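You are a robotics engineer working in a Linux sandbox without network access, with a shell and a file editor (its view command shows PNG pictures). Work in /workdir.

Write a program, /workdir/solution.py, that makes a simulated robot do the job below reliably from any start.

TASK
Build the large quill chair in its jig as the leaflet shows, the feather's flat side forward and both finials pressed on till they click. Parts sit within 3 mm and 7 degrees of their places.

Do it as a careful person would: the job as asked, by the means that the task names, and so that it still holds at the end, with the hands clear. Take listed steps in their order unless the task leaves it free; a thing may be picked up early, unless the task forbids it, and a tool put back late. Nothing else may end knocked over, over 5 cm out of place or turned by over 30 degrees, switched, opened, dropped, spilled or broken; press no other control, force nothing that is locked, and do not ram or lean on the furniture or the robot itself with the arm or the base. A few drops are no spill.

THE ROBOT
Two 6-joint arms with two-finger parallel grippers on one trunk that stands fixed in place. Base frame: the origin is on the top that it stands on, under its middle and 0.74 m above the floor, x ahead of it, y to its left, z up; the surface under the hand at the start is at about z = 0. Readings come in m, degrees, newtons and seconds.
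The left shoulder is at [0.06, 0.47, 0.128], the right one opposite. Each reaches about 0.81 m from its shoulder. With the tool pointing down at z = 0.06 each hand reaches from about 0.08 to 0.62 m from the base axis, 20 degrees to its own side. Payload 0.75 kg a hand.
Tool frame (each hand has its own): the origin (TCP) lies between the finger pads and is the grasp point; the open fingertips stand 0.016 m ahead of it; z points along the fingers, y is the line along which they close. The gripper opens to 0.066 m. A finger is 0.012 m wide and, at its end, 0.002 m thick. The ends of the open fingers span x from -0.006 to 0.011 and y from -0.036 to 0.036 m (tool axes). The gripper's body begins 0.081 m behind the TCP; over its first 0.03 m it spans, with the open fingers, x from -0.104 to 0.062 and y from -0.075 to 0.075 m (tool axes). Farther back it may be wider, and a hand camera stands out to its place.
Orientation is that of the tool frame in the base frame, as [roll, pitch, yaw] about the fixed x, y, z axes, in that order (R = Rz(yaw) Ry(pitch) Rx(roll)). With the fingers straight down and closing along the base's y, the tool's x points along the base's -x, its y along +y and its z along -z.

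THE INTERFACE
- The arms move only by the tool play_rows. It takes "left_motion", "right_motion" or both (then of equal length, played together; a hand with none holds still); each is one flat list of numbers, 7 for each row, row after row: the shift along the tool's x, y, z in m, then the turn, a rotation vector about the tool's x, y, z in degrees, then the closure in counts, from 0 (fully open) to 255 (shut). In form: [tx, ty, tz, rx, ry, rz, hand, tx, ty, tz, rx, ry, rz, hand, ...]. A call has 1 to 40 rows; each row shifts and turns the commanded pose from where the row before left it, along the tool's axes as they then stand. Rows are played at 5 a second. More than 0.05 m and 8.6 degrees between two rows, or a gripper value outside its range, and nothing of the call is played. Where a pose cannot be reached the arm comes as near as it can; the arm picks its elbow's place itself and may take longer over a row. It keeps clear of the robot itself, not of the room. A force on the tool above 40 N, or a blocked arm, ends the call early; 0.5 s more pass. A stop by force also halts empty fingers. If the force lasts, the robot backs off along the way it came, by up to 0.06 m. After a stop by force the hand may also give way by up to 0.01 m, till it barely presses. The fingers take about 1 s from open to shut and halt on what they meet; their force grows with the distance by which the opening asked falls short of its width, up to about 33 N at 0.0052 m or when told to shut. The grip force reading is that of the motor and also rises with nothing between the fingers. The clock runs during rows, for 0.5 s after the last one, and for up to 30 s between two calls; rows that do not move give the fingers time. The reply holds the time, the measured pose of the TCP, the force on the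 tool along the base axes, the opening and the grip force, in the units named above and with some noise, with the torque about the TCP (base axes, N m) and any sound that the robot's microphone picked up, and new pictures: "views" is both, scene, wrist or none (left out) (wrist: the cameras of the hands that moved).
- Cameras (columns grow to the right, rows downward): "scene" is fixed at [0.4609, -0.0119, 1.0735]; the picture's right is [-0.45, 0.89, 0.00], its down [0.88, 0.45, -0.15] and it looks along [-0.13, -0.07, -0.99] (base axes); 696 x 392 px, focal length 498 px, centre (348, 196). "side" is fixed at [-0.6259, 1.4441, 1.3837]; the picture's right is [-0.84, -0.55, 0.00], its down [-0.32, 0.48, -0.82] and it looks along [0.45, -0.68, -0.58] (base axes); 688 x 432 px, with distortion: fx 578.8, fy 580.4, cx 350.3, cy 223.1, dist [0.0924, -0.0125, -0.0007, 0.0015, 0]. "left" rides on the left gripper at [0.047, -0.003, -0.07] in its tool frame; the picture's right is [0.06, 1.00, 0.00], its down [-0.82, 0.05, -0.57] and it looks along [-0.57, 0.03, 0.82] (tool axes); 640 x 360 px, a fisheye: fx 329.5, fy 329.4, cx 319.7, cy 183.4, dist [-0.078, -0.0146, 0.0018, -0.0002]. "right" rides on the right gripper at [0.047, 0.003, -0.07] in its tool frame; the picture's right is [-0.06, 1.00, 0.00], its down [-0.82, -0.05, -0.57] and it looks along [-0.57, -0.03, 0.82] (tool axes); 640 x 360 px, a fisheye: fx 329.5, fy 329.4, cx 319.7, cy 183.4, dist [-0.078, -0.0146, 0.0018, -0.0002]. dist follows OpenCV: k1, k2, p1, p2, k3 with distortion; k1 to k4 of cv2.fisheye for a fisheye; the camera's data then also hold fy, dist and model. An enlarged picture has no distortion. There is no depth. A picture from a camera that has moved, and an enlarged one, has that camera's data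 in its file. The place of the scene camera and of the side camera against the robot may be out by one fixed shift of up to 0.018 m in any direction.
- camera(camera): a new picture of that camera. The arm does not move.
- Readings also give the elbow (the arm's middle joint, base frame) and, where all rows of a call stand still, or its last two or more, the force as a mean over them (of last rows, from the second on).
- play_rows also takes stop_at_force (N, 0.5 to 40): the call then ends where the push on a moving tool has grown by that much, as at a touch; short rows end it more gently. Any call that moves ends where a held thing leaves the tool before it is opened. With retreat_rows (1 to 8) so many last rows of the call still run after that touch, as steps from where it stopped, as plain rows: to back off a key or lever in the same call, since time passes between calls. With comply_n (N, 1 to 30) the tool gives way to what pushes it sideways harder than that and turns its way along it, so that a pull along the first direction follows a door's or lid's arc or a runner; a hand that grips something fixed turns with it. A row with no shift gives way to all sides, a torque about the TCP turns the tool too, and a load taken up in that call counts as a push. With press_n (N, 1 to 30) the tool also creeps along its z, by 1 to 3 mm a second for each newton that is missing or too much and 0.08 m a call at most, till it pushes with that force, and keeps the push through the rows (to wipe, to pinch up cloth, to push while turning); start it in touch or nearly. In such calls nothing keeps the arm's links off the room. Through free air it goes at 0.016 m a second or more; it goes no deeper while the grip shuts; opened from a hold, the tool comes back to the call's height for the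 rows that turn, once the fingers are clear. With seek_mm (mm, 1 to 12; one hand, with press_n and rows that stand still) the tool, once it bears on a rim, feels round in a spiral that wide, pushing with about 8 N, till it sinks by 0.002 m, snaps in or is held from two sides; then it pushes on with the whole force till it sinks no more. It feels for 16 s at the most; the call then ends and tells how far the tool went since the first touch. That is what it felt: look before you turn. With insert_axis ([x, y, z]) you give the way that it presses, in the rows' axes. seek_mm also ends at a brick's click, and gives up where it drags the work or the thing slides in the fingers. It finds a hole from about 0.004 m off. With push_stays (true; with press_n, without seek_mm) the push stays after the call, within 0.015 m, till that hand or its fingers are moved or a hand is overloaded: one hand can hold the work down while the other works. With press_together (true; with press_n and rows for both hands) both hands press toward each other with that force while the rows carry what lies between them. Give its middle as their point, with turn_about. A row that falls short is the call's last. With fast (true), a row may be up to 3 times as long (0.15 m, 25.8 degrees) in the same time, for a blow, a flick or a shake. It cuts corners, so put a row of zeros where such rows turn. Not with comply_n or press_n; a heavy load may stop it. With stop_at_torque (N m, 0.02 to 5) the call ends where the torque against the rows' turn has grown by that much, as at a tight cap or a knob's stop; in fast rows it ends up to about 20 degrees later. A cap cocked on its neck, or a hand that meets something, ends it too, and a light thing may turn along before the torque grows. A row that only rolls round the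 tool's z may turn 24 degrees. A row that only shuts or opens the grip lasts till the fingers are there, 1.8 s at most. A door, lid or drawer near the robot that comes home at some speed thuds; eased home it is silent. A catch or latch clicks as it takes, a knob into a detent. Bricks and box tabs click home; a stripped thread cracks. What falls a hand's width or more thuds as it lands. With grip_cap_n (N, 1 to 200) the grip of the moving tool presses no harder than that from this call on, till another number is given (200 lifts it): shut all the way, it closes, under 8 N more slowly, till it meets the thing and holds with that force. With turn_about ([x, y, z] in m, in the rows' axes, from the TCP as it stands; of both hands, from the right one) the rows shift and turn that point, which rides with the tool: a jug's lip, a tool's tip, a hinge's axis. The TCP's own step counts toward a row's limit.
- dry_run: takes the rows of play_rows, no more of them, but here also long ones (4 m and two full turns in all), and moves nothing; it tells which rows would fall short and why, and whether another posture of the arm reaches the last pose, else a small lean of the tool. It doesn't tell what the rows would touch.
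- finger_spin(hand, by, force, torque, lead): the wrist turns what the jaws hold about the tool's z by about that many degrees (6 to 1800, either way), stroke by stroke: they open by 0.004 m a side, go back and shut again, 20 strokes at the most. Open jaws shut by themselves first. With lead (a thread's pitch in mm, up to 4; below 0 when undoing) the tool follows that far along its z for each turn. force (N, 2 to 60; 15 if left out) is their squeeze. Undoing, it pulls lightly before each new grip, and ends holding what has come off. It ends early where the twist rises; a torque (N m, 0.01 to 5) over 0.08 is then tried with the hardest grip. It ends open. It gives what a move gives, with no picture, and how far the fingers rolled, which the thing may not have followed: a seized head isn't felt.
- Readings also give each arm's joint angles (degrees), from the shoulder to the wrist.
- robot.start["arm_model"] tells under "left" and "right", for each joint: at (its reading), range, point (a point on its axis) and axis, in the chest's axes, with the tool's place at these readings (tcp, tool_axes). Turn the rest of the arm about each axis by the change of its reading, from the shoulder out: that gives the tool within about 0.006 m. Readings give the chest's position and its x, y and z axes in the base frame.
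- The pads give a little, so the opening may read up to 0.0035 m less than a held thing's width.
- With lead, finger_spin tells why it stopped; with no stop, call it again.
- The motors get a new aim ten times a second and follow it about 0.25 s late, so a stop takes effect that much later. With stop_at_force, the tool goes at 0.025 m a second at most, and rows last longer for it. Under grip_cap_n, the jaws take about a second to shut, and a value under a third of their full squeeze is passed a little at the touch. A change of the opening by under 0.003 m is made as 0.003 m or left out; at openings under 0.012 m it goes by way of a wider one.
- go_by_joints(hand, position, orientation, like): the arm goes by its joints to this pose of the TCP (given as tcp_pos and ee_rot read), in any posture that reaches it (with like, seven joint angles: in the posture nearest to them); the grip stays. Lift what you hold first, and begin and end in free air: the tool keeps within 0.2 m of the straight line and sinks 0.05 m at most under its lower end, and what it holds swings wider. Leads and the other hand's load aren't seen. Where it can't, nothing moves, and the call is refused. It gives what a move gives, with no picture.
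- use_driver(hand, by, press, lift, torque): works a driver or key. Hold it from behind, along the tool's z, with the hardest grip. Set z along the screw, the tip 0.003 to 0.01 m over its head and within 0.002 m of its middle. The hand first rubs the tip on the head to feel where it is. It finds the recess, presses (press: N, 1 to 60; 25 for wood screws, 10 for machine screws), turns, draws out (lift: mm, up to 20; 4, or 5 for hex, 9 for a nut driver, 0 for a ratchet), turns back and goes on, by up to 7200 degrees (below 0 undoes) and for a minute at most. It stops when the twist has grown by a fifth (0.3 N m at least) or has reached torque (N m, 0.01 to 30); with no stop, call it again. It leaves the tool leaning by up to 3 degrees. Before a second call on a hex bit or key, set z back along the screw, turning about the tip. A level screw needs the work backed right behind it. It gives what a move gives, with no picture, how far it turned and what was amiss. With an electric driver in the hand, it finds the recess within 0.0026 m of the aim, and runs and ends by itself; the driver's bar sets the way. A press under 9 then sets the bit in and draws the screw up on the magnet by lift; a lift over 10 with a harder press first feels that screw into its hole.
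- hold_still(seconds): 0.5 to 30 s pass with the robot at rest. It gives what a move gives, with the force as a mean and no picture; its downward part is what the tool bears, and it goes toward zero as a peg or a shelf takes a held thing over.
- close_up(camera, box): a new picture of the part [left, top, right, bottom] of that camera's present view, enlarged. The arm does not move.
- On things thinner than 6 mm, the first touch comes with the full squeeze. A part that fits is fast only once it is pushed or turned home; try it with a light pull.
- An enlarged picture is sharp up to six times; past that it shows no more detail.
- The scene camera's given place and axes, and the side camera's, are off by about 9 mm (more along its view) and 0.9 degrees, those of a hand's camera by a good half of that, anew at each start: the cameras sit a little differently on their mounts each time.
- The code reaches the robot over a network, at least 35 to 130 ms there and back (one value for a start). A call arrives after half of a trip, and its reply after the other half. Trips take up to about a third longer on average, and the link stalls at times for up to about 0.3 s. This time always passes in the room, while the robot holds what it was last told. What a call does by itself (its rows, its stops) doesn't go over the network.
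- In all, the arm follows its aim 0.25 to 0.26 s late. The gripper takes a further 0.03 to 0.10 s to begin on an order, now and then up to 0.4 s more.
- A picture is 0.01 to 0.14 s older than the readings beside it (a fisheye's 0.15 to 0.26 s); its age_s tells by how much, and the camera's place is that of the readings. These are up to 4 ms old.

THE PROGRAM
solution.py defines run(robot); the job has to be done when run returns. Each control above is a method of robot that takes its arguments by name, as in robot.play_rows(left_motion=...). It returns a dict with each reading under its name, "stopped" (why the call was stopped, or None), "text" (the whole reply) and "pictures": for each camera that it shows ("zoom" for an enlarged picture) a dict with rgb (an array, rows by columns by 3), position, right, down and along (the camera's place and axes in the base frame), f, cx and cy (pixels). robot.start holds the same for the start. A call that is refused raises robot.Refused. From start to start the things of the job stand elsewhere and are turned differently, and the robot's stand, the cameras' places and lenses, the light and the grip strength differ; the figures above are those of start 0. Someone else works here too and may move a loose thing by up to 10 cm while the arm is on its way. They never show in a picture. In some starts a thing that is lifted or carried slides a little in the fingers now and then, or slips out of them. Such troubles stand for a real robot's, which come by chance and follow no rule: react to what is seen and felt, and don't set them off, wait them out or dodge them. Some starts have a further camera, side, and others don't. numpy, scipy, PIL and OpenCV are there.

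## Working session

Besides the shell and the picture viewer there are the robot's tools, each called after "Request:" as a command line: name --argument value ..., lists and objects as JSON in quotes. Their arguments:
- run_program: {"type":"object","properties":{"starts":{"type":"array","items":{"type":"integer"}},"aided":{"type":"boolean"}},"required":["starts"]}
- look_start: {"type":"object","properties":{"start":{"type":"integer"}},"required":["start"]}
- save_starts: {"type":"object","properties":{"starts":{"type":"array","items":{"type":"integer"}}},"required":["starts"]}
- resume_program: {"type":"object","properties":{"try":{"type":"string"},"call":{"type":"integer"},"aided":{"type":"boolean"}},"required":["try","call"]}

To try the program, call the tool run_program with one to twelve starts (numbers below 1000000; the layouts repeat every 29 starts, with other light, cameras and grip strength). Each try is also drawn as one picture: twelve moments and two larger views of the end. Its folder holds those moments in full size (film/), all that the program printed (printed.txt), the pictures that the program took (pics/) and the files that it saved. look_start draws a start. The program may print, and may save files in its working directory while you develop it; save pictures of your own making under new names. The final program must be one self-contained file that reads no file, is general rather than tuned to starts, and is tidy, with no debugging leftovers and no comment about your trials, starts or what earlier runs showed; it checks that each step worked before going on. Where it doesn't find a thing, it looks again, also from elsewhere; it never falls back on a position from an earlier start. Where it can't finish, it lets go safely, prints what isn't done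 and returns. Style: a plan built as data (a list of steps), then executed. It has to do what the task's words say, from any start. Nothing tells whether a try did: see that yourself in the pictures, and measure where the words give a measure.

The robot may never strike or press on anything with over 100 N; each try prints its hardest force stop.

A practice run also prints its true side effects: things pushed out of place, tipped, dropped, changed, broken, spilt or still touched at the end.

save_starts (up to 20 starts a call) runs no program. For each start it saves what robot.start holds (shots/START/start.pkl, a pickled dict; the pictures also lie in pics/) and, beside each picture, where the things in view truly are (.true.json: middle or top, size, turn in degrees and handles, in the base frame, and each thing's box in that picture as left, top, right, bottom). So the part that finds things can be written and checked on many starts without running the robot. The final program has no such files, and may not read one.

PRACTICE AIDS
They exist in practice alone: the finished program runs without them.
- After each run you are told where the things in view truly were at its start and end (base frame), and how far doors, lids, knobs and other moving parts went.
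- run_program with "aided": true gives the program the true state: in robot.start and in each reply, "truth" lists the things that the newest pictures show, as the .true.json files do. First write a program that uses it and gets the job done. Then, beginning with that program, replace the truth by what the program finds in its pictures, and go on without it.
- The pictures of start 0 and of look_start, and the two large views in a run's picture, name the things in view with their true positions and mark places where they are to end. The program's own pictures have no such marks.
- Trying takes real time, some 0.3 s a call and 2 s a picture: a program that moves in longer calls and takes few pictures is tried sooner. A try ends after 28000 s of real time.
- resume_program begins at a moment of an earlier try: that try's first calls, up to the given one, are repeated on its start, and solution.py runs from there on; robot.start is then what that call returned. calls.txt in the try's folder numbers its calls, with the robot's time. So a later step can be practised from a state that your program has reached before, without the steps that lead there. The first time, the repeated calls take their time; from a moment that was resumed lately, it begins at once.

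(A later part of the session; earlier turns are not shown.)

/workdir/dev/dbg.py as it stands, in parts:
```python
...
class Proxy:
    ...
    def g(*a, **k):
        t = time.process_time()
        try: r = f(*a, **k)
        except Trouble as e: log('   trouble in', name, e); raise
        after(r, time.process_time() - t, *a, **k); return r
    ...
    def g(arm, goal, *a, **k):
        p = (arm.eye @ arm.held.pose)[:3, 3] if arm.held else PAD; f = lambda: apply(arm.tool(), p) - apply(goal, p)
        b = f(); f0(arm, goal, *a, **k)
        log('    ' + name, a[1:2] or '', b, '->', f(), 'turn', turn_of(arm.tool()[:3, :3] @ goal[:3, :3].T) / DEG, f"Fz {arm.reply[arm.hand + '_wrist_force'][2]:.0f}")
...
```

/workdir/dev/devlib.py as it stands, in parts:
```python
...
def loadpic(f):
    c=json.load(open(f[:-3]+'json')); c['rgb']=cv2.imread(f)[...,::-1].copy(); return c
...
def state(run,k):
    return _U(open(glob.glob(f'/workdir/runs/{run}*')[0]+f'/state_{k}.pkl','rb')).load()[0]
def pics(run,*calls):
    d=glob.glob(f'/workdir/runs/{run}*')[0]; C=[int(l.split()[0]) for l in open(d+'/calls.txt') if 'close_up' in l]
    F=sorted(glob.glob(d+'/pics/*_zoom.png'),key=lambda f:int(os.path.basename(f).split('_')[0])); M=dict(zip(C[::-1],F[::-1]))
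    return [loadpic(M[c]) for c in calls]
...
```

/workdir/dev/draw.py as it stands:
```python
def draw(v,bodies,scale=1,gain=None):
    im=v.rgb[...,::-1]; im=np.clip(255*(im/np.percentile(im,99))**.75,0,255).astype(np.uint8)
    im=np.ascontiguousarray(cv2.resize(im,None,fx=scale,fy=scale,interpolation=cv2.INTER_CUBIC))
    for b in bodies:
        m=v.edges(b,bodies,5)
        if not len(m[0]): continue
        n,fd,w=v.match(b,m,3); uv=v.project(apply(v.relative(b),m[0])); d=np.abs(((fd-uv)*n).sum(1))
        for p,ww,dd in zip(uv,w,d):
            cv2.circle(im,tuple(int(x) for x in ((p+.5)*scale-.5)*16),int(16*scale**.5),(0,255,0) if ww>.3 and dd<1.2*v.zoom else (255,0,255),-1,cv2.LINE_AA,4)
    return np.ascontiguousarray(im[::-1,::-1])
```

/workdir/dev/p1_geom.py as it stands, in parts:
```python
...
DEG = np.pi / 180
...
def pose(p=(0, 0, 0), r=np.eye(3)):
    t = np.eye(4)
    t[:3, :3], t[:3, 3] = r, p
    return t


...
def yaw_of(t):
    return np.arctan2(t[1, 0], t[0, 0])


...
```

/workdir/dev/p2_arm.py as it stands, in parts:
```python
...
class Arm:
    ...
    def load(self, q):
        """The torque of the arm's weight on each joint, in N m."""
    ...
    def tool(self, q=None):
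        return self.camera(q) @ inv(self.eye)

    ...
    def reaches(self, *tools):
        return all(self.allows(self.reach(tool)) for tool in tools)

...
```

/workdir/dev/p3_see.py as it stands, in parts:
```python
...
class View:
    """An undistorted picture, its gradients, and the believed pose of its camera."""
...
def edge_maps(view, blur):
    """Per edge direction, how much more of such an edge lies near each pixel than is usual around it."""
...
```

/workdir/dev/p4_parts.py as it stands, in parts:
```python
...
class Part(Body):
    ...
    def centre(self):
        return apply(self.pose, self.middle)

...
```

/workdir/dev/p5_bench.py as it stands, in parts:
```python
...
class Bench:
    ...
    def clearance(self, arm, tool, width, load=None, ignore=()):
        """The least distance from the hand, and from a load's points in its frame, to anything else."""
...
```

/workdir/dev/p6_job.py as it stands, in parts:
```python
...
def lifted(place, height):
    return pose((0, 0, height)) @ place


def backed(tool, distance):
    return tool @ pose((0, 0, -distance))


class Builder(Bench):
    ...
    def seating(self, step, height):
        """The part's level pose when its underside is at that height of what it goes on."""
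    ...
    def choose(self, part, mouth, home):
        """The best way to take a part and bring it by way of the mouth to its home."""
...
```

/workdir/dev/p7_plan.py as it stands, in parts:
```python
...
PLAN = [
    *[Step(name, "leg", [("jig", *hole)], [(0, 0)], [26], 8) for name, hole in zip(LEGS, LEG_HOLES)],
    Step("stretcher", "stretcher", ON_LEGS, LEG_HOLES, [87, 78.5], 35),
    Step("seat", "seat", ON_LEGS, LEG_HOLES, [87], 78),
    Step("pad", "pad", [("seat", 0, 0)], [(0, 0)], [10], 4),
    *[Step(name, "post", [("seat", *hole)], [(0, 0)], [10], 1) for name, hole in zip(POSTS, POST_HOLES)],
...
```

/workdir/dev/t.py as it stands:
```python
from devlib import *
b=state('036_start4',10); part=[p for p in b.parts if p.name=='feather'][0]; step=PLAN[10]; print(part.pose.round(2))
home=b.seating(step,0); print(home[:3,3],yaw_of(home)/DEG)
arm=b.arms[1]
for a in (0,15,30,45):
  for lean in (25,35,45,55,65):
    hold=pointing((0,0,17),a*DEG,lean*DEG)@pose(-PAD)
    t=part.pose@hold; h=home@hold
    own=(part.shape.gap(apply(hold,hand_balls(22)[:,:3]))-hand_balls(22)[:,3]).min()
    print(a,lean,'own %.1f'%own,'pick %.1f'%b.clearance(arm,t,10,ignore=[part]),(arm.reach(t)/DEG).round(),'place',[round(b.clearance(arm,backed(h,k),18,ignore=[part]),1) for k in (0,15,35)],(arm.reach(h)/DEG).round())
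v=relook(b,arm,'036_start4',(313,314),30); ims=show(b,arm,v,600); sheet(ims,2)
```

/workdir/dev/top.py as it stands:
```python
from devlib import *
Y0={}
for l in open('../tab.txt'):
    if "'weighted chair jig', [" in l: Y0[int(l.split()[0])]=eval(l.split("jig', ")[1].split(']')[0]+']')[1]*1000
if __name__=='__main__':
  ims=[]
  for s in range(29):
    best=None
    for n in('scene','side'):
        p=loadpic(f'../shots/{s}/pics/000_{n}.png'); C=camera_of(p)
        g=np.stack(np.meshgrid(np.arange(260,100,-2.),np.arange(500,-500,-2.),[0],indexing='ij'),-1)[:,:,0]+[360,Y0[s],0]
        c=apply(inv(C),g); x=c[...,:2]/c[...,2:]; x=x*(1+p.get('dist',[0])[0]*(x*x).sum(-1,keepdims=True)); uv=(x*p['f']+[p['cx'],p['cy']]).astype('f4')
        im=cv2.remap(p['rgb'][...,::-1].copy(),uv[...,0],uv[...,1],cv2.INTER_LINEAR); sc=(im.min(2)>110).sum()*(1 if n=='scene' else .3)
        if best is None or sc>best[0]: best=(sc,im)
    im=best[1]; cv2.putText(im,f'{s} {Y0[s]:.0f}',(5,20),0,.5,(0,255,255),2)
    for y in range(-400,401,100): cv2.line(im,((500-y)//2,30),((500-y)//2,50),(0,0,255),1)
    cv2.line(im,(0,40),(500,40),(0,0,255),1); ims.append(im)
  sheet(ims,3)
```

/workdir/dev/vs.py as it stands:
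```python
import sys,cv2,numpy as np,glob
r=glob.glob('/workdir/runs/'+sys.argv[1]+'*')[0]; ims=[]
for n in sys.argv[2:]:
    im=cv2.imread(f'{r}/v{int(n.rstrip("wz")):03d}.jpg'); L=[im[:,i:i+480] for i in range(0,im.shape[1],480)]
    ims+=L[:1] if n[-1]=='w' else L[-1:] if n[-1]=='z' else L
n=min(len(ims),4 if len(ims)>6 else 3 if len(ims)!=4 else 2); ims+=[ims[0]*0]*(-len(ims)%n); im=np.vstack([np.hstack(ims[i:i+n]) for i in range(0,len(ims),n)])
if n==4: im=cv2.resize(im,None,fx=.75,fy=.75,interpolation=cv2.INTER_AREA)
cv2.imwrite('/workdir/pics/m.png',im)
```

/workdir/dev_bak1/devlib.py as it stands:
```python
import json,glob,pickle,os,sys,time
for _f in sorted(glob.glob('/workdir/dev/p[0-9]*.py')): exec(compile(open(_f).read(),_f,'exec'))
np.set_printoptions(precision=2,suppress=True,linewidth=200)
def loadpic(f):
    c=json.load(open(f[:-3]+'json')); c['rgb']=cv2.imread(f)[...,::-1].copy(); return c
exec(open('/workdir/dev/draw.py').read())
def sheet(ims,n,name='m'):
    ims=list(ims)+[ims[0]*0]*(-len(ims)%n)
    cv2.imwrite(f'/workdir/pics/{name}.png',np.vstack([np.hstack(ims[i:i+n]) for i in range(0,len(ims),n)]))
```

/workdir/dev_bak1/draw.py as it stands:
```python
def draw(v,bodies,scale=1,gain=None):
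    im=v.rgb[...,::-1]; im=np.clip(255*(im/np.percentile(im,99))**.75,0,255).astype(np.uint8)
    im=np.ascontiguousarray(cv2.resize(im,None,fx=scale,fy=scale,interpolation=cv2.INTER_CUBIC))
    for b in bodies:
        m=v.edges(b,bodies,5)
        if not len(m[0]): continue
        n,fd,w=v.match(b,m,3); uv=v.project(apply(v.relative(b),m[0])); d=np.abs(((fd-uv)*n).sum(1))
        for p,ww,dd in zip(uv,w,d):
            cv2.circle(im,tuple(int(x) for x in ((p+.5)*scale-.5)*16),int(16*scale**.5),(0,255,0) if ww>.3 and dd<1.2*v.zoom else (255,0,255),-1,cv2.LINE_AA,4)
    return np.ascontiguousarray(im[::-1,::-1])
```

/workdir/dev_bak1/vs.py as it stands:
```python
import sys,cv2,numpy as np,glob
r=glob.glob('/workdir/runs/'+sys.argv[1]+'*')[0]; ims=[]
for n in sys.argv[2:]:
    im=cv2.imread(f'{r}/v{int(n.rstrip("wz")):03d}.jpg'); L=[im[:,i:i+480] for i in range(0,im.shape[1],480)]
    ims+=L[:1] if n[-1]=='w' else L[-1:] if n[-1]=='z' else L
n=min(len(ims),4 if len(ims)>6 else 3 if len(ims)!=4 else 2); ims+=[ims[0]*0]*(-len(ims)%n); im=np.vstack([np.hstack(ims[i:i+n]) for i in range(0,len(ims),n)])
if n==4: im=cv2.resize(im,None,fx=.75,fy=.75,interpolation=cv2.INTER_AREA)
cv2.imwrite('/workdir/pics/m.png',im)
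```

View /workdir/pics/m.png

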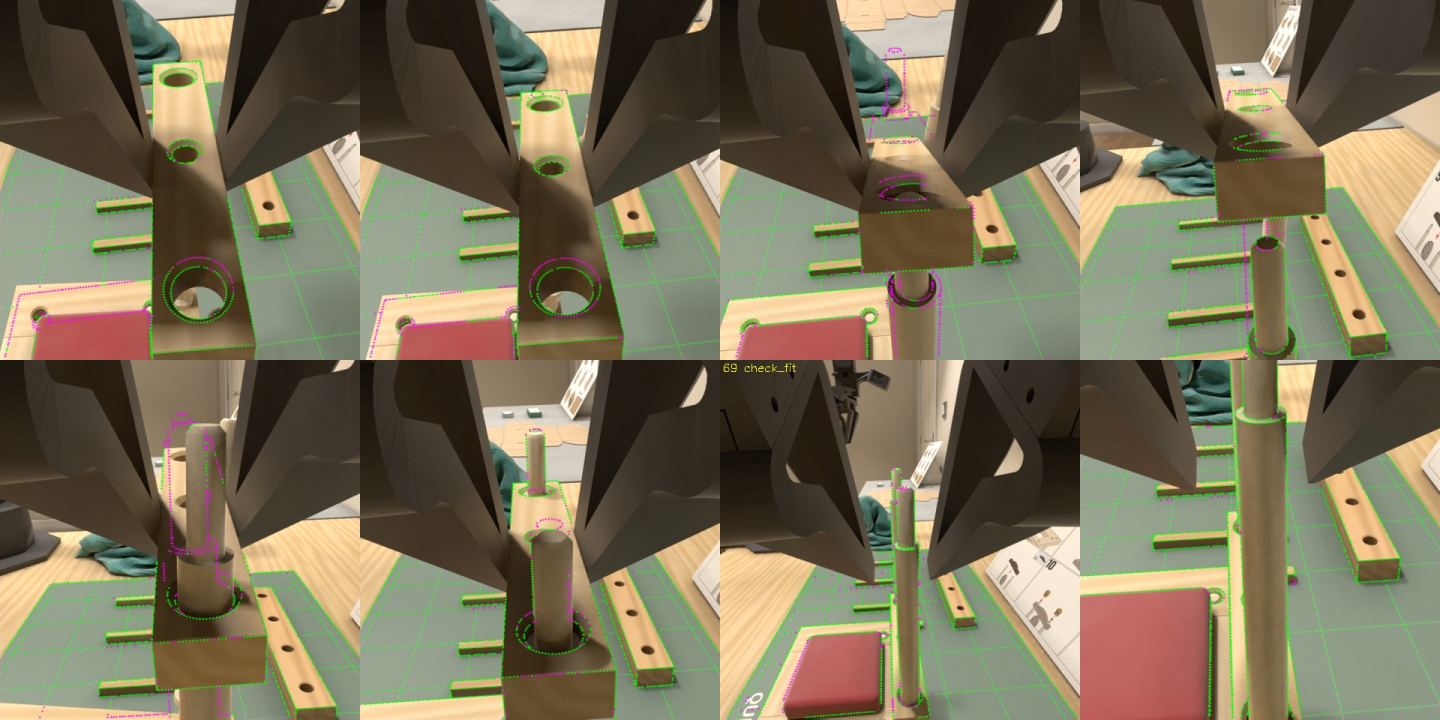

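View /workdir/runs/037_start0/film/11_769s.png

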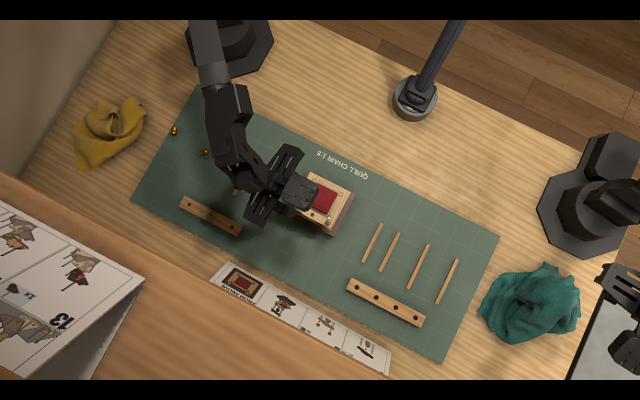

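```bash
cd /workdir/dev; cat > t1.py <<'E'
exec(open('devlib.py').read())
for run in ('037_start0','037_start4','037_start7'):
    b=state(run,10); arm=b.arms[1]; part=[p for p in b.parts if p.name=='feather'][0]; step=PLAN[10]
    t=time.time(); g=b.choose(part,b.seating(step,9),b.seating(step,0)); print(run,g.arm.hand,time.time()-t)
    T=arm.tool(); t=time.time()
    print(' start up',[round(b.clearance(arm,lifted(T,h),arm.width),1) for h in range(0,120,10)], (time.time()-t)/12)
    print(' start back',[round(b.clearance(arm,backed(T,h),arm.width),1) for h in range(0,120,10)])
    T=backed(part.pose@g.hold,35)
    print(' goal up',[round(b.clearance(arm,lifted(T,h),24),1) for h in range(0,120,10)],[arm.reaches(lifted(T,h)) for h in range(0,120,20)])
    print(' goal back',[round(b.clearance(arm,backed(T,h),24),1) for h in range(0,120,10)],[arm.reaches(backed(T,h)) for h in range(0,120,20)])
E
python t1.py; sed -n '/^== 5/,$p' ../runs/037_start1/log.txt | head -12 | cut -c1-200
```

```text
037_start0 right 1.733623743057251
 start up [np.float64(6.3), np.float64(6.3), np.float64(7.8), np.float64(7.8), np.float64(9.9), np.float64(14.8), np.float64(21.9), np.float64(30.6), np.float64(114.8), np.float64(108.1), np.float64(101.8), np.float64(95.9)] 0.0012956658999125163
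 start back [np.float64(6.3), np.float64(6.0), np.float64(5.6), np.float64(7.1), np.float64(7.3), np.float64(11.1), np.float64(19.3), np.float64(28.5), np.float64(39.8), np.float64(119.4), np.float64(113.8), np.float64(108.4)]
 goal up [np.float64(17.9), np.float64(17.9), np.float64(17.9), np.float64(17.8), np.float64(19.2), np.float64(24.6), np.float64(31.6), np.float64(120.3), np.float64(130.3), np.float64(140.3), np.float64(146.1), np.float64(150.3)] [True, True, True, True, True, True]
 goal back [np.float64(17.9), np.float64(25.0), np.float64(32.0), np.float64(39.1), np.float64(46.2), np.float64(53.3), np.float64(92.6), np.float64(99.7), np.float64(106.7), np.float64(113.8), np.float64(120.9), np.float64(127.9)] [True, True, True, True, True, True]
037_start4 right 1.5602943897247314
 start up [np.float64(6.9), np.float64(6.9), np.float64(7.6), np.float64(8.4), np.float64(9.3), np.float64(14.1), np.float64(20.5), np.float64(28.1), np.float64(125.9), np.float64(118.6), np.float64(111.6), np.float64(105.0)] 0.0012738704681396484
 start back [np.float64(6.9), np.float64(6.5), np.float64(6.2), np.float64(5.9), np.float64(7.5), np.float64(10.3), np.float64(16.1), np.float64(24.5), np.float64(33.8), np.float64(134.5), np.float64(128.7), np.float64(123.0)]
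 goal up [np.float64(17.9), np.float64(17.9), np.float64(17.9), np.float64(17.9), np.float64(19.2), np.float64(24.6), np.float64(31.6), np.float64(120.3), np.float64(130.3), np.float64(140.3), np.float64(146.0), np.float64(150.3)] [True, True, True, True, True, True]
 goal back [np.float64(17.9), np.float64(25.0), np.float64(32.0), np.float64(39.1), np.float64(46.2), np.float64(53.3), np.float64(92.6), np.float64(99.7), np.float64(106.8), np.float64(113.8), np.float64(120.9), np.float64(127.9)] [True, True, True, True, True, True]
037_start7 right 1.8024439811706543
 start up [np.float64(7.7), np.float64(8.0), np.float64(9.2), np.float64(9.7), np.float64(13.1), np.float64(18.3), np.float64(24.2), np.float64(31.2), np.float64(112.1), np.float64(105.5), np.float64(99.4), np.float64(93.6)] 0.001431604226430257
 start back [np.float64(7.7), np.float64(7.4), np.float64(7.2), np.float64(7.1), np.float64(8.1), np.float64(8.2), np.float64(13.2), np.float64(21.6), np.float64(30.8), np.float64(115.0), np.float64(109.4), np.float64(104.1)]
 goal up [np.float64(17.9), np.float64(17.9), np.float64(17.9), np.float64(17.9), np.float64(19.2), np.float64(24.6), np.float64(31.6), np.float64(120.3), np.float64(130.3), np.float64(140.3), np.float64(146.1), np.float64(150.3)] [True, True, True, True, True, True]
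 goal back [np.float64(17.9), np.float64(25.0), np.float64(32.0), np.float64(39.1), np.float64(46.2), np.float64(53.3), np.float64(92.7), np.float64(99.8), np.float64(106.8), np.float64(113.9), np.float64(121.0), np.float64(128.0)] [True, True, True, True, True, True]
== 5 seat call 187 t 401 cpu 92
  look#191 l ok  1566/1800 d [ 1.  -0.4 -0.2] 
   meas inspect seat 0.88/915 d [ 0. -0. -0. -0. -0.  0.] at [-84.6 339.6  15.3] ax [-6.7  2.1] yaw -20.2 v33
 choose none
Traceback (most recent call last):
  File "solution.py", line 1732, in run
    else: _run(P)
          ~~~~^^^
  File "solution.py", line 1637, in run
    builder.build(step)
    ~~~~~~~~~~~~~^^^^^^
  File "solution.py", line 1721, in build
```

View /workdir/pics/leaf.png

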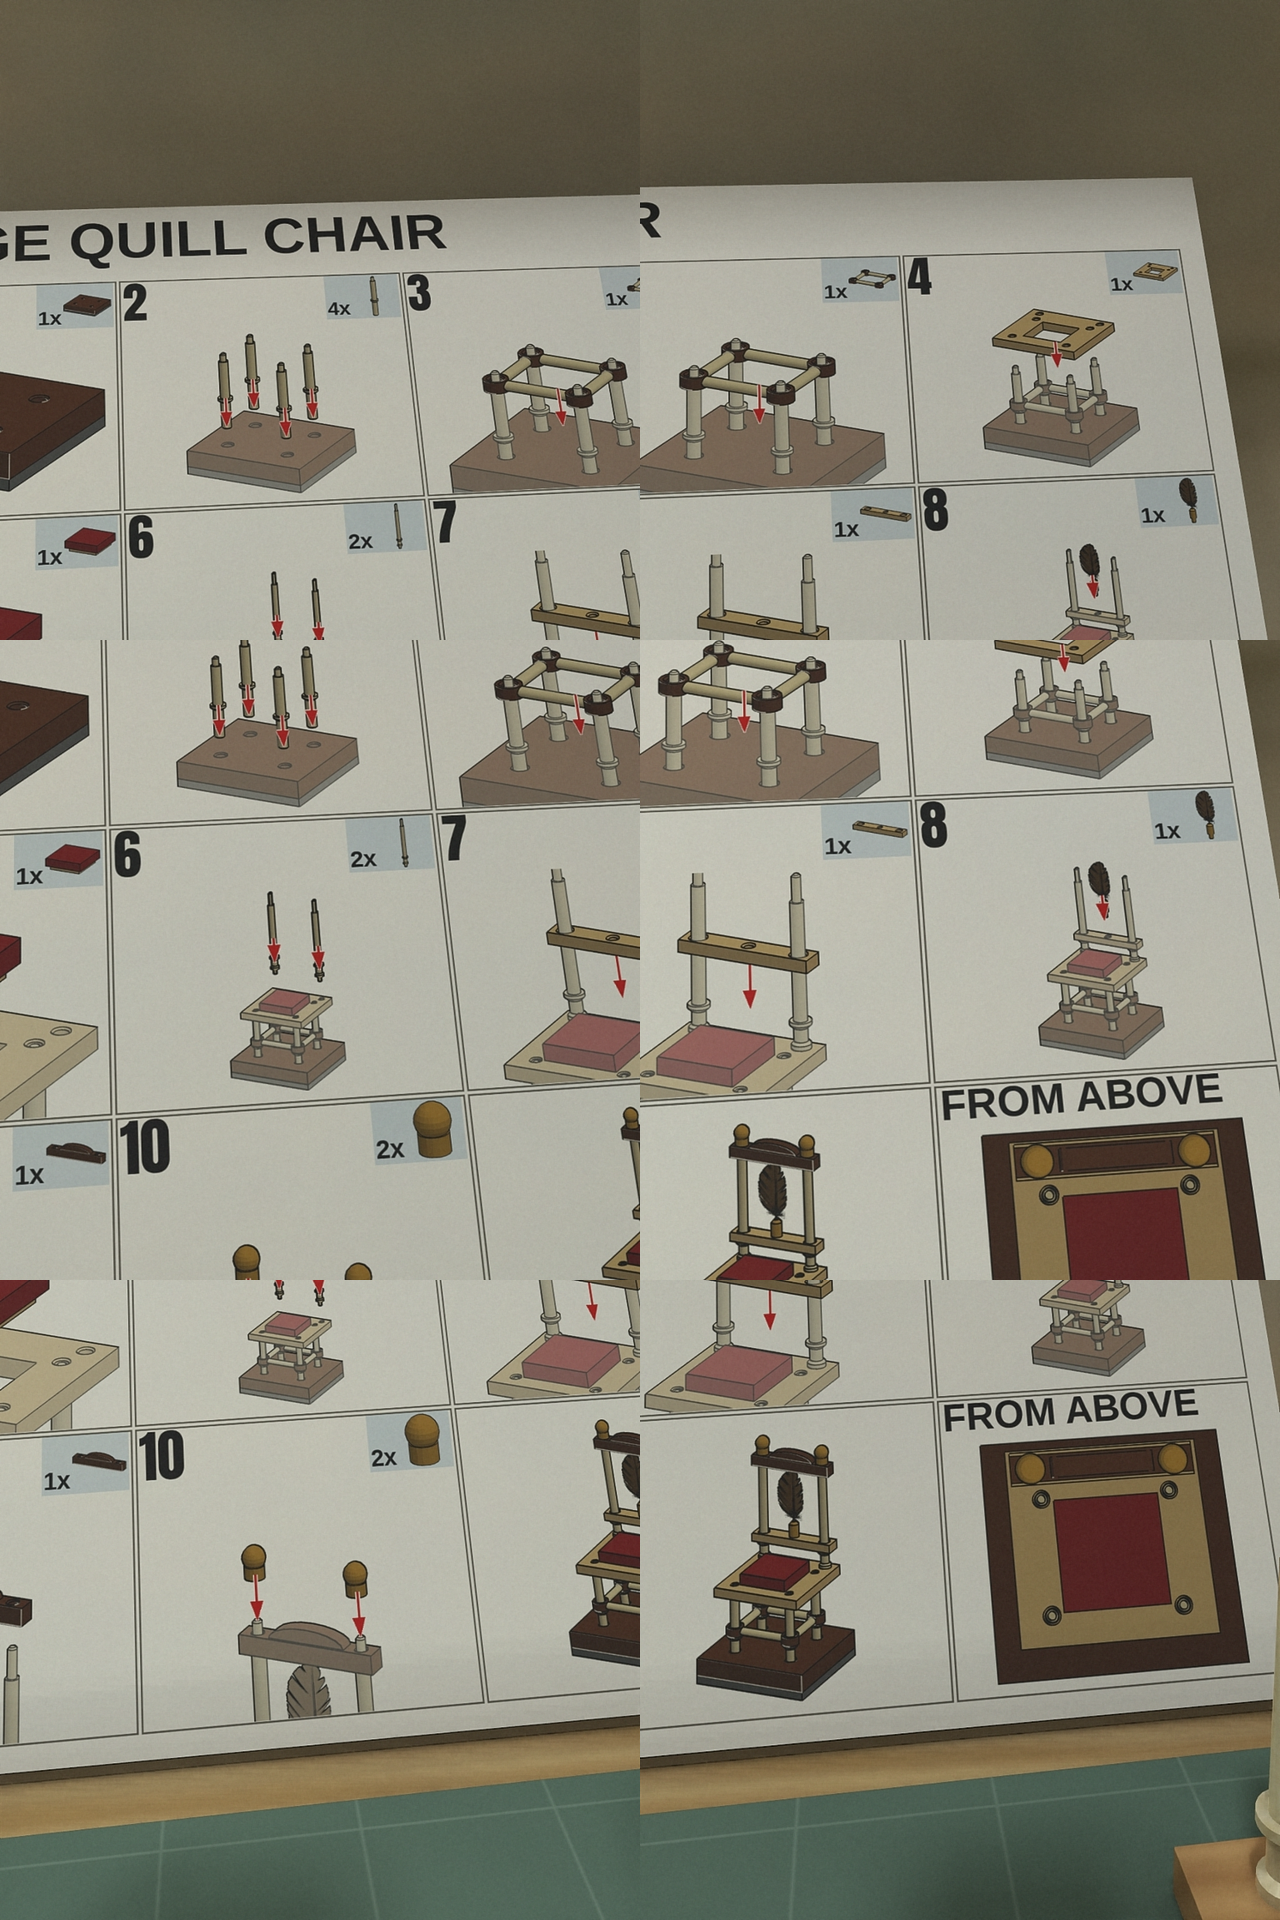

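```bash
cd /workdir/dev; cat > t2.py <<'E'
exec(open('devlib.py').read())
for run in ('037_start0','037_start4','037_start7','037_start18'):
  for k in (9,10):
    try: b=state(run,k)
    except Exception: continue
    print(run,k,*[f"{n}: {b.done[n].pose[:3,3].round(1)} ax {(b.done[n].pose[:2,2]/DEG).round(1)}" for n in ('seat','left post','right post')], 'yaw',round(yaw_of(b.done['seat'].pose)/DEG,1), round(yaw_of(b.seating(PLAN[9],133))/DEG,1))
E
python t2.py; python vs.py 037_start0 58 54; grep -i feather ../tab.txt | head -8; python - <<'E'
import json,glob
s=set()
for f in sorted(glob.glob('/workdir/shots/*/pics/*scene.true.json')):
    d=json.load(open(f))
    for t in (d if isinstance(d,list) else d.get('things',[])):
        if 'feather' in json.dumps(t): s.add(json.dumps({k:v for k,v in t.items() if k not in ('box','middle')}))
print(s)
E
```

```text
037_start0 9 seat: [-35.3   0.4  96. ] ax [0.3 0. ] left post: [ 7.2 36.7 96.5] ax [1.1 0.9] right post: [  6.6 -35.5  96.7] ax [0.3 0.3] yaw 0.1 -1.9
037_start0 10 seat: [-35.2   0.1  96. ] ax [0.1 0.3] left post: [ 6.9 36.5 96.7] ax [-0.   0.2] right post: [  6.6 -35.7  96.9] ax [0. 0.] yaw 0.1 -0.1
037_start4 9 seat: [-35.5   0.5  95.9] ax [ 0.4 -0.1] left post: [ 6.2 36.9 96.7] ax [0.5 0.8] right post: [  6.5 -35.3  96.6] ax [0.4 0.6] yaw 0.3 -0.1
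037_start4 10 seat: [-35.5   0.4  95.9] ax [0.1 0. ] left post: [ 6.1 36.9 96.7] ax [0.8 1.3] right post: [  6.6 -35.4  97.1] ax [-0.  -0.5] yaw 0.2 -1.0
037_start7 9 seat: [-35.3   0.9  95.8] ax [-0.1 -0.3] left post: [ 6.5 36.7 96.6] ax [0.5 0.9] right post: [  6.5 -35.1  96.5] ax [0.2 0.5] yaw 0.1 -0.6
037_start7 10 seat: [-35.3   0.4  95.7] ax [-0.1  0.2] left post: [ 6.5 36.7 96.6] ax [0.2 0.5] right post: [  6.6 -35.4  96.9] ax [ 0.  -0.1] yaw 0.1 -0.3
037_start18 9 seat: [-35.2  -0.   95.9] ax [ 0.1 -0. ] left post: [ 6.7 35.9 97.1] ax [0.2 0.1] right post: [  6.6 -36.3  96.7] ax [0.4 0.6] yaw 0.1 0.4
== feather splat
{'{"name": "feather splat", "centre": [0.465, -0.289, 0.055], "size": [0.029, 0.01, 0.083], "yaw": -90.0, "tilt": 0, "foot_top_z": [0.013, 0.096]}', '{"name": "feather splat", "centre": [0.465, -0.189, 0.055], "size": [0.029, 0.01, 0.083], "yaw": -90.0, "tilt": 0, "foot_top_z": [0.013, 0.096]}', '{"name": "feather splat", "centre": [0.465, -0.339, 0.055], "size": [0.029, 0.01, 0.083], "yaw": -90.0, "tilt": 0, "foot_top_z": [0.013, 0.096]}'}
```

View /workdir/pics/m.png

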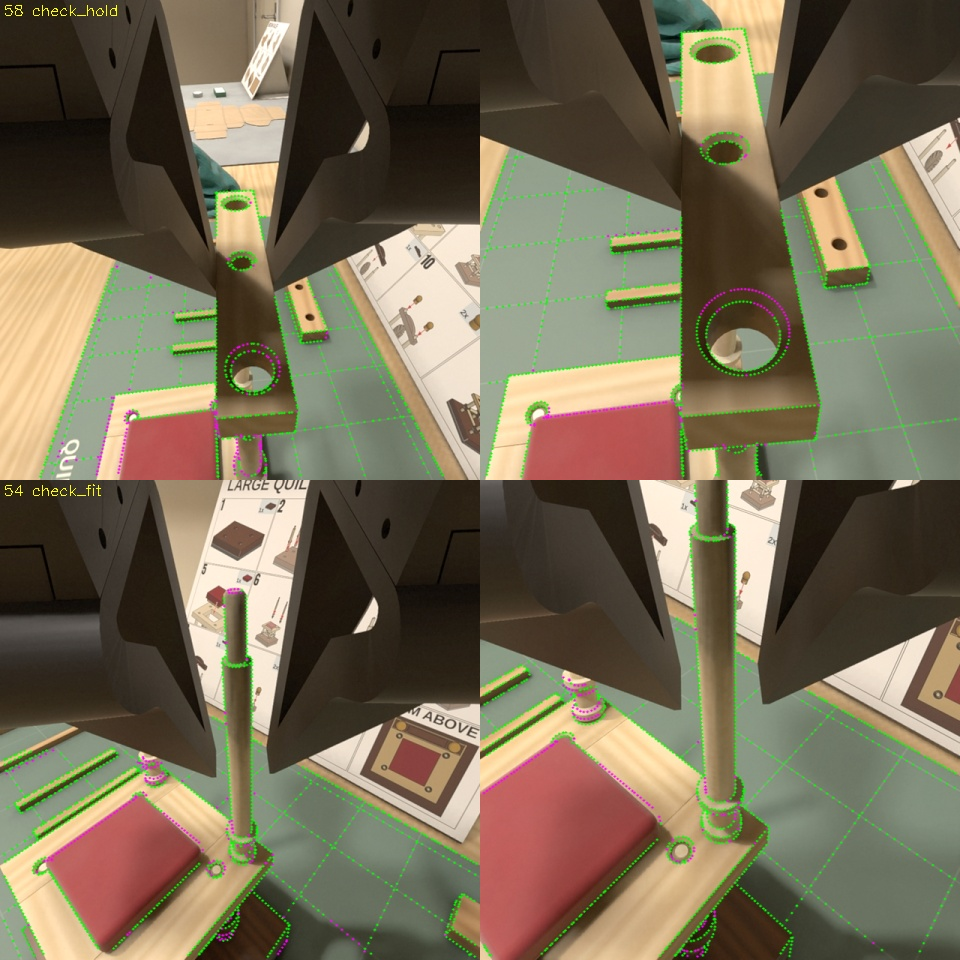

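```bash
cd /workdir/dev; ls; grep -l "true.json" *.py; python - <<'E'
import json,glob
d=json.load(open('/workdir/shots/1/pics/000_scene.true.json'))
for t in (d if isinstance(d,list) else d.get('things',[])): print({k:v for k,v in t.items() if k!='box'})
E
```

```text
alb.py
an1.py
an10.py
an11.py
an12.py
an13.py
an2.py
an3.py
an4.py
an5.py
an6.py
an7.py
an8.py
an9.py
ba1.pkl
ba1.py
ba2.pkl
ba2.py
ba2a.pkl
ba3.py
ba_over.py
build.sh
cal1.pkl
cal1.py
cal2.py
col.py
dbg.py
det.py
det2.py
det3.py
devlib.py
draw.py
e.py
ed.py
exp1.py
exp10.py
exp11.py
exp1b.py
exp2.py
exp3.py
exp4.py
exp5.py
exp6.py
exp7.py
exp8.py
exp9.py
fing1.pkl
fing1.py
fing2.py
kin0.py
models0.py
p1_geom.py
p2_arm.py
p3_see.py
p4_parts.py
p5_bench.py
p6_job.py
p7_plan.py
sum.sh
t.py
t1.py
t2.py
top.py
vs.py
{'name': 'swan quill leg', 'centre': [0.455, 0.17, 0.054], 'size': [0.014, 0.014, 0.087], 'yaw': -90.0, 'tilt': 0, 'foot_top_z': [0.01, 0.097]}
{'name': 'swan quill leg', 'centre': [0.455, 0.122, 0.054], 'size': [0.014, 0.014, 0.087], 'yaw': -90.0, 'tilt': 0, 'foot_top_z': [0.01, 0.097]}
{'name': 'swan quill leg', 'centre': [0.455, 0.074, 0.054], 'size': [0.014, 0.014, 0.087], 'yaw': -90.0, 'tilt': 0, 'foot_top_z': [0.01, 0.097]}
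{'name': 'swan quill leg', 'centre': [0.455, 0.026, 0.054], 'size': [0.014, 0.014, 0.087], 'yaw': -90.0, 'tilt': 0, 'foot_top_z': [0.01, 0.097]}
{'name': 'quill stretcher frame', 'centre': [0.35, 0.035, 0.023], 'size': [0.082, 0.072, 0.009], 'yaw': -90.0, 'tilt': 0, 'foot_top_z': [0.018, 0.027]}
{'name': 'maple seat frame', 'centre': [0.28, 0.208, 0.021], 'size': [0.096, 0.092, 0.01], 'yaw': -110.0, 'tilt': 7, 'foot_top_z': [0.01, 0.032]}
{'name': 'long quill post', 'centre': [0.465, -0.286, 0.08], 'size': [0.014, 0.014, 0.133], 'yaw': -90.0, 'tilt': 0, 'foot_top_z': [0.013, 0.146]}
{'name': 'long quill post', 'centre': [0.465, -0.398, 0.08], 'size': [0.014, 0.014, 0.133], 'yaw': -90.0, 'tilt': 0, 'foot_top_z': [0.013, 0.146]}
{'name': 'maple back rail', 'centre': [0.38, -0.3, 0.023], 'size': [0.092, 0.016, 0.009], 'yaw': -90.0, 'tilt': 0, 'foot_top_z': [0.018, 0.027]}
{'name': 'feather splat', 'centre': [0.465, -0.339, 0.055], 'size': [0.029, 0.01, 0.083], 'yaw': -90.0, 'tilt': 0, 'foot_top_z': [0.013, 0.096]}
{'name': 'arched crest rail', 'centre': [0.508, -0.279, 0.02], 'size': [0.092, 0.013, 0.021], 'yaw': 96.0, 'tilt': 0, 'foot_top_z': [0.01, 0.031]}
{'name': 'drop-in seat pad', 'centre': [0.313, -0.437, 0.019], 'size': [0.052, 0.052, 0.018], 'yaw': -131.0, 'tilt': 0, 'foot_top_z': [0.01, 0.028]}
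{'name': 'brass finial', 'centre': [0.373, -0.528, 0.017], 'size': [0.015, 0.015, 0.02], 'yaw': 74.0, 'tilt': 86, 'foot_top_z': [0.009, 0.026]}
{'name': 'brass finial', 'centre': [0.43, -0.447, 0.017], 'size': [0.015, 0.015, 0.02], 'yaw': -21.0, 'tilt': 86, 'foot_top_z': [0.008, 0.027]}
{'name': 'weighted chair jig', 'centre': [0.325, -0.13, 0.023], 'size': [0.12, 0.11, 0.026], 'yaw': -90.0, 'tilt': 0, 'foot_top_z': [0.01, 0.036]}
{'name': 'chair job board', 'centre': [0.36, -0.13, 0.014], 'size': [0.8, 0.32, 0.028], 'yaw': -90.0, 'tilt': 0, 'foot_top_z': [0.0, 0.028]}
```

```bash
cd /workdir/dev; mkdir -p old; mv an*.py ba*.py ba*.pkl cal*.p* exp*.py fing*.p* det*.py kin0.py models0.py col.py top.py alb.py e.py t.py old/ 2>/dev/null; ls; python - <<'E'
import json,glob,numpy as np
for s in range(29):
    T={}
    for f in sorted(glob.glob(f'/workdir/shots/{s}/pics/*.true.json')):
        d=json.load(open(f))
        for t in (d if isinstance(d,list) else d.get('things',[])): T[(t['name'],tuple(t['centre']))]=t
    y0=[t['centre'][1] for t in T.values() if 'board' in t['name']][0]
    print(s,int(y0*1000),*[f"{k}({t['centre'][0]*1000-360:.0f},{(t['centre'][1]-y0)*1000:.0f},{t['centre'][2]*1000:.0f}|{t['yaw']:.0f},{t['tilt']})" for k,n in (('S','seat frame'),('C','crest'),('P','pad'),('F','finial')) for t in T.values() if n in t['name']])
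E
grep -c "" ../runs/037_start7/printed.txt; cat ../runs/037_start7/printed.txt | tail -5
```

```text
build.sh
dbg.py
devlib.py
draw.py
ed.py
old
p1_geom.py
p2_arm.py
p3_see.py
p4_parts.py
p5_bench.py
p6_job.py
p7_plan.py
sum.sh
t1.py
t2.py
vs.py
0 -80 S(-21,345,22|-117,7) C(-30,-170,28|-90,0) P(100,-368,19|165,0) F(-19,-298,17|-106,86) F(-28,-386,17|129,86)
1 -130 S(-80,338,21|-110,7) C(148,-149,20|96,0) P(-47,-307,19|-131,0) F(13,-398,17|74,86) F(70,-317,17|-21,86)
2 20 S(-74,342,20|38,6) C(67,40,20|-99,0) P(125,-372,19|-4,0) F(108,-323,17|-56,86) F(-20,-428,7|-147,87)
3 -80 S(-44,286,23|-61,0) C(-30,-170,28|-90,0) P(-83,-296,19|71,0) F(-9,-276,17|-145,86) F(12,-429,7|25,86)
4 20 S(-101,331,20|131,5) C(69,-97,20|-88,0) P(20,-304,19|130,0) F(-37,-240,17|-19,86) F(43,-239,17|89,86)
5 -130 S(-72,314,22|60,7) C(125,-69,20|80,0) P(-75,-367,19|55,0) F(-33,-276,17|-71,86) F(51,-269,17|-67,86)
6 20 S(-29,286,23|-112,0) C(-30,-170,28|-90,0) P(-43,-298,19|-18,0) F(55,-324,17|-148,86) F(25,-313,17|3,86)
7 20 S(-95,327,20|165,6) C(126,-34,20|-56,0) P(93,-342,19|-96,0) F(-60,-371,17|89,86) F(189,-269,7|0,86)
8 20 S(-11,268,22|91,9) C(94,-70,20|48,0) P(7,-301,19|1,0) F(61,-363,17|-84,86) F(25,-393,17|32,86)
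9 20 S(-48,337,21|-114,7) C(108,-78,20|30,0) P(76,-328,19|-173,0) F(23,-376,17|142,86) F(-21,-370,17|133,86)
10 20 S(-28,316,23|-34,0) C(-30,-170,28|-90,0) P(133,-366,19|-93,0) F(-12,-342,17|131,86) F(150,-229,17|-120,86)
7
    ~~~~~~~~~~~^^^^^^^^^^^^^^^^^^^^^^^^^^^^^^^^^^^^^^^^^^^^^^
  File "solution.py", line 1042, in travel
    raise Trouble(f"no clear way for the {arm.hand} arm")
<run_path>.Trouble: no clear way for the right arm
Traceback (most recent call last):
  File "<stdin>", line 7, in <module>
IndexError: list index out of range
```

```bash
cd /workdir/dev; cat > lay.py <<'E'
import json,glob
def truths(s):
    T={}
    for f in sorted(glob.glob(f'/workdir/shots/{s}/pics/*.true.json')):
        d=json.load(open(f))
        for t in (d if isinstance(d,list) else d.get('things',[])): T[(t['name'],tuple(t['centre']))]=t
    y0=[t['centre'][1] for t in T.values() if 'jig' in t['name'] or 'board' in t['name']]
    return list(T.values()), (y0[0] if y0 else -0.13)
if __name__=='__main__':
  for s in range(11,29):
    T,y0=truths(s)
    print(s,int(y0*1000),*[f"{k}({t['centre'][0]*1000-360:.0f},{(t['centre'][1]-y0)*1000:.0f},{t['centre'][2]*1000:.0f}|{t['yaw']:.0f},{t['tilt']})" for k,n in (('S','seat frame'),('C','crest'),('P','pad'),('F','finial')) for t in T if n in t['name']])
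E
python lay.py; python - <<'E'
exec(open('/workdir/dev/devlib.py').read())
for r in ('037_start0','037_start1','037_start2','037_start4','037_start7','037_start18'):
    b=state(r,0); print(r,*[f"{p.name} {p.centre().round(0)} yaw {yaw_of(p.pose)/DEG:.0f} ax {np.arctan2(p.pose[1,2],p.pose[0,2])/DEG:.0f}" for p in b.parts if p.name in('seat','crest','finial') and p.pose is not None])
E
```

```text
11 -130 S(-69,310,22|-160,6) C(81,46,20|112,0) P(75,-375,19|-112,0) F(-33,-339,17|112,86) F(-30,-429,7|-136,87)
12 20 S(-82,280,20|-18,7) C(62,-166,20|84,0) P(109,-356,19|-74,0) F(-89,-387,17|-166,86) F(67,-294,17|-113,86)
13 20 S(7,345,22|-177,8) C(147,-69,20|93,0) P(-19,-394,19|-151,0) F(-10,-257,17|149,86) F(148,-264,17|173,86)
14 20 S(4,284,23|149,0) C(-13,-147,28|94,0) P(-73,-290,19|-25,0) F(64,-351,17|-91,86) F(-42,-398,17|98,86)
15 -130 S(-87,334,21|-99,7) C(101,-4,20|-55,0) P(-77,-374,19|76,0) F(-36,-248,17|-136,86) F(-6,-417,7|-56,87)
16 20 S(7,325,23|-80,8) C(-30,-170,28|-90,0) P(71,-322,19|-15,0) F(159,-270,17|-134,87) F(-32,-445,7|119,87)
17 20 S(-3,349,21|126,7) C(-30,-170,28|-90,0) P(-85,-279,19|-46,0) F(-56,-396,17|-66,86) F(27,-411,7|-152,86)
18 20 S(170,339,14|-100,9) C(88,-47,20|75,0) P(-72,-285,19|-54,0) F(68,-281,17|-41,86) F(111,-354,17|-39,86)
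19 -130 S(-88,316,20|-157,6) C(115,-102,20|-164,0) P(-90,-319,19|-15,0) F(59,-346,17|-5,86) F(78,-389,17|-117,86)
20 20 S(-87,293,21|-122,5) C(112,66,20|-43,0) P(-111,-230,19|-88,0) F(61,-387,17|-166,86) F(-16,-270,17|97,86)
21 -130 S(-42,350,21|-53,7) C(-30,-170,28|-90,0) P(104,-358,19|10,0) F(32,-387,17|51,86) F(-52,-370,17|-41,86)
22 -80 S(-56,310,23|-7,0) C(113,-26,20|158,0) P(-55,-350,19|8,0) F(144,-348,17|-86,86) F(-6,-258,17|108,86)
23 20 S(-55,316,23|63,0) C(97,-51,20|-33,0) P(-124,-225,19|-64,0) F(58,-311,17|137,86) F(-86,-371,17|33,86)
24 20 S(-92,317,20|141,6) C(82,-79,20|-68,0) P(84,-390,19|-27,0) F(-9,-255,17|143,86) F(207,-244,7|-4,86)
25 20 S(-89,291,20|-89,7) C(-30,-170,28|-90,0) P(110,-352,19|-80,0) F(29,-392,17|-66,86) F(-78,-227,17|-179,86)
26 -130 S(119,390,15|80,0) C(146,-22,20|-94,0) P(-126,-228,19|104,0) F(42,-262,17|-175,86) F(-7,-305,17|-54,86)
27 20 S(-18,349,21|-163,7) C(96,-94,20|-150,0) P(75,-392,19|48,0) F(-48,-385,17|170,86) F(-17,-302,17|126,86)
28 20 S(-70,359,20|-169,7) C(75,-4,20|54,0) P(139,-365,19|-110,0) F(150,-249,17|-154,86) F(-64,-383,17|107,86)
037_start0 seat [-21. 345.  22.] yaw -27 ax 94 crest [ -30. -170.   28.] yaw 0 ax -49 finial [ -19. -299.   17.] yaw 148 ax 146 finial [ -28. -387.   17.] yaw 42 ax 34
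037_start1 seat [170. 339.  12.] yaw -10 ax -3 crest [ 87. -47.  21.] yaw 165 ax 161 finial [ 111. -353.   17.] yaw -148 ax -149 finial [  69. -279.   18.] yaw 56 ax 55
037_start2 seat [-74. 341.  20.] yaw 128 ax 125 crest [67. 40. 20.] yaw 170 ax 133 finial [ -20. -428.    7.] yaw 127 ax 124 finial [ 110. -325.   17.] yaw 21 ax 22
037_start4 seat [-101.  331.   20.] yaw -139 ax 179 crest [ 69. -97.  20.] yaw 2 ax 171 finial [  43. -239.   17.] yaw -21 ax -23 finial [ -36. -240.   17.] yaw -127 ax -133
037_start7 seat [-95. 327.  20.] yaw -105 ax 164 crest [126. -34.  20.] yaw 35 ax -132 finial [ -60. -371.   17.] yaw -21 ax -21 finial [ 192. -268.    7.] yaw -116 ax -121
037_start18 seat [170. 339.  12.] yaw -10 ax -3 crest [ 87. -47.  21.] yaw 165 ax 161 finial [ 111. -353.   17.] yaw -148 ax -149 finial [  69. -279.   18.] yaw 56 ax 55
```

```bash
cd /workdir/dev; cat ed.py draw.py; sed -i "s#glob.glob(f'/workdir/runs/{run}\*')\[0\]#sorted(glob.glob(f'/workdir/runs/{run}*'))[0]#g" devlib.py; sed -i "s#r=glob.glob('/workdir/runs/'+sys.argv\[1\]+'\*')\[0\]#r=sorted(glob.glob('/workdir/runs/'+sys.argv[1]+'*'))[0]#" vs.py; python - <<'E'
exec(open('/workdir/dev/devlib.py').read())
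import resource
print(resource.getrusage(0).ru_maxrss/1024)
p=pics('037_start1',11)[0] if 0 else loadpic(sorted(glob.glob('/workdir/runs/037_start1/pics/*zoom.png'))[5]); print(p['rgb'].shape,p['f'])
t=time.time(); v=View(p); print(time.time()-t); edge_maps(v,3); print(time.time()-t, v.maps[3].dtype, v.maps[3].nbytes/1e6)
E
du -sh /workdir/runs; df -h /workdir | tail -1; free -m; grep -c . ../runs/037_start2/log.txt; tail -3 ../runs/037_start2/log.txt; cat ../runs/037_start2/printed.txt | tail
```

```text
def sub(f,*pairs):
    f='/workdir/dev/'+f; s=open(f).read()
    for a,b in pairs:
        assert s.count(a)==1,(f,a,s.count(a)); s=s.replace(a,b)
    open(f,'w').write(s)
def between(f,a,b,new):
    f='/workdir/dev/'+f; s=open(f).read(); assert s.count(a)==1,(a,s.count(a)); i=s.index(a); j=s.index(b,i) if b else len(s)
    open(f,'w').write(s[:i]+new+s[j:])
def draw(v,bodies,scale=1,gain=None):
    im=v.rgb[...,::-1]; im=np.clip(255*(im/np.percentile(im,99))**.75,0,255).astype(np.uint8)
    im=np.ascontiguousarray(cv2.resize(im,None,fx=scale,fy=scale,interpolation=cv2.INTER_CUBIC))
    for b in bodies:
        m=v.edges(b,bodies,5)
        if not len(m[0]): continue
        n,fd,w=v.match(b,m,3); uv=v.project(apply(v.relative(b),m[0])); d=np.abs(((fd-uv)*n).sum(1))
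        for p,ww,dd in zip(uv,w,d):
            cv2.circle(im,tuple(int(x) for x in ((p+.5)*scale-.5)*16),int(16*scale**.5),(0,255,0) if ww>.3 and dd<1.2*v.zoom else (255,0,255),-1,cv2.LINE_AA,4)
    return np.ascontiguousarray(im[::-1,::-1])
80.14453125
(640, 640, 3) 418.0
0.047934532165527344
0.22789978981018066 float32 13.189248
2.0G	/workdir/runs
/dev/vda        252G  3.6G   78G   5% /
               total        used        free      shared  buff/cache   available
Mem:            3984         370        3467          13         372        3614
Swap:              0           0           0
3
== 0 rear right leg call 37 t 89 cpu 48
 choose left [ 0.  0. 49.] head -30 lean 20 q [-22.   4. 120.  -4.  36.   9.] -> head -60 lean 20 q [-62.  31.  77.   1.  52.  -3.] short 0.00 0s
    grip 23 width 23.50
```

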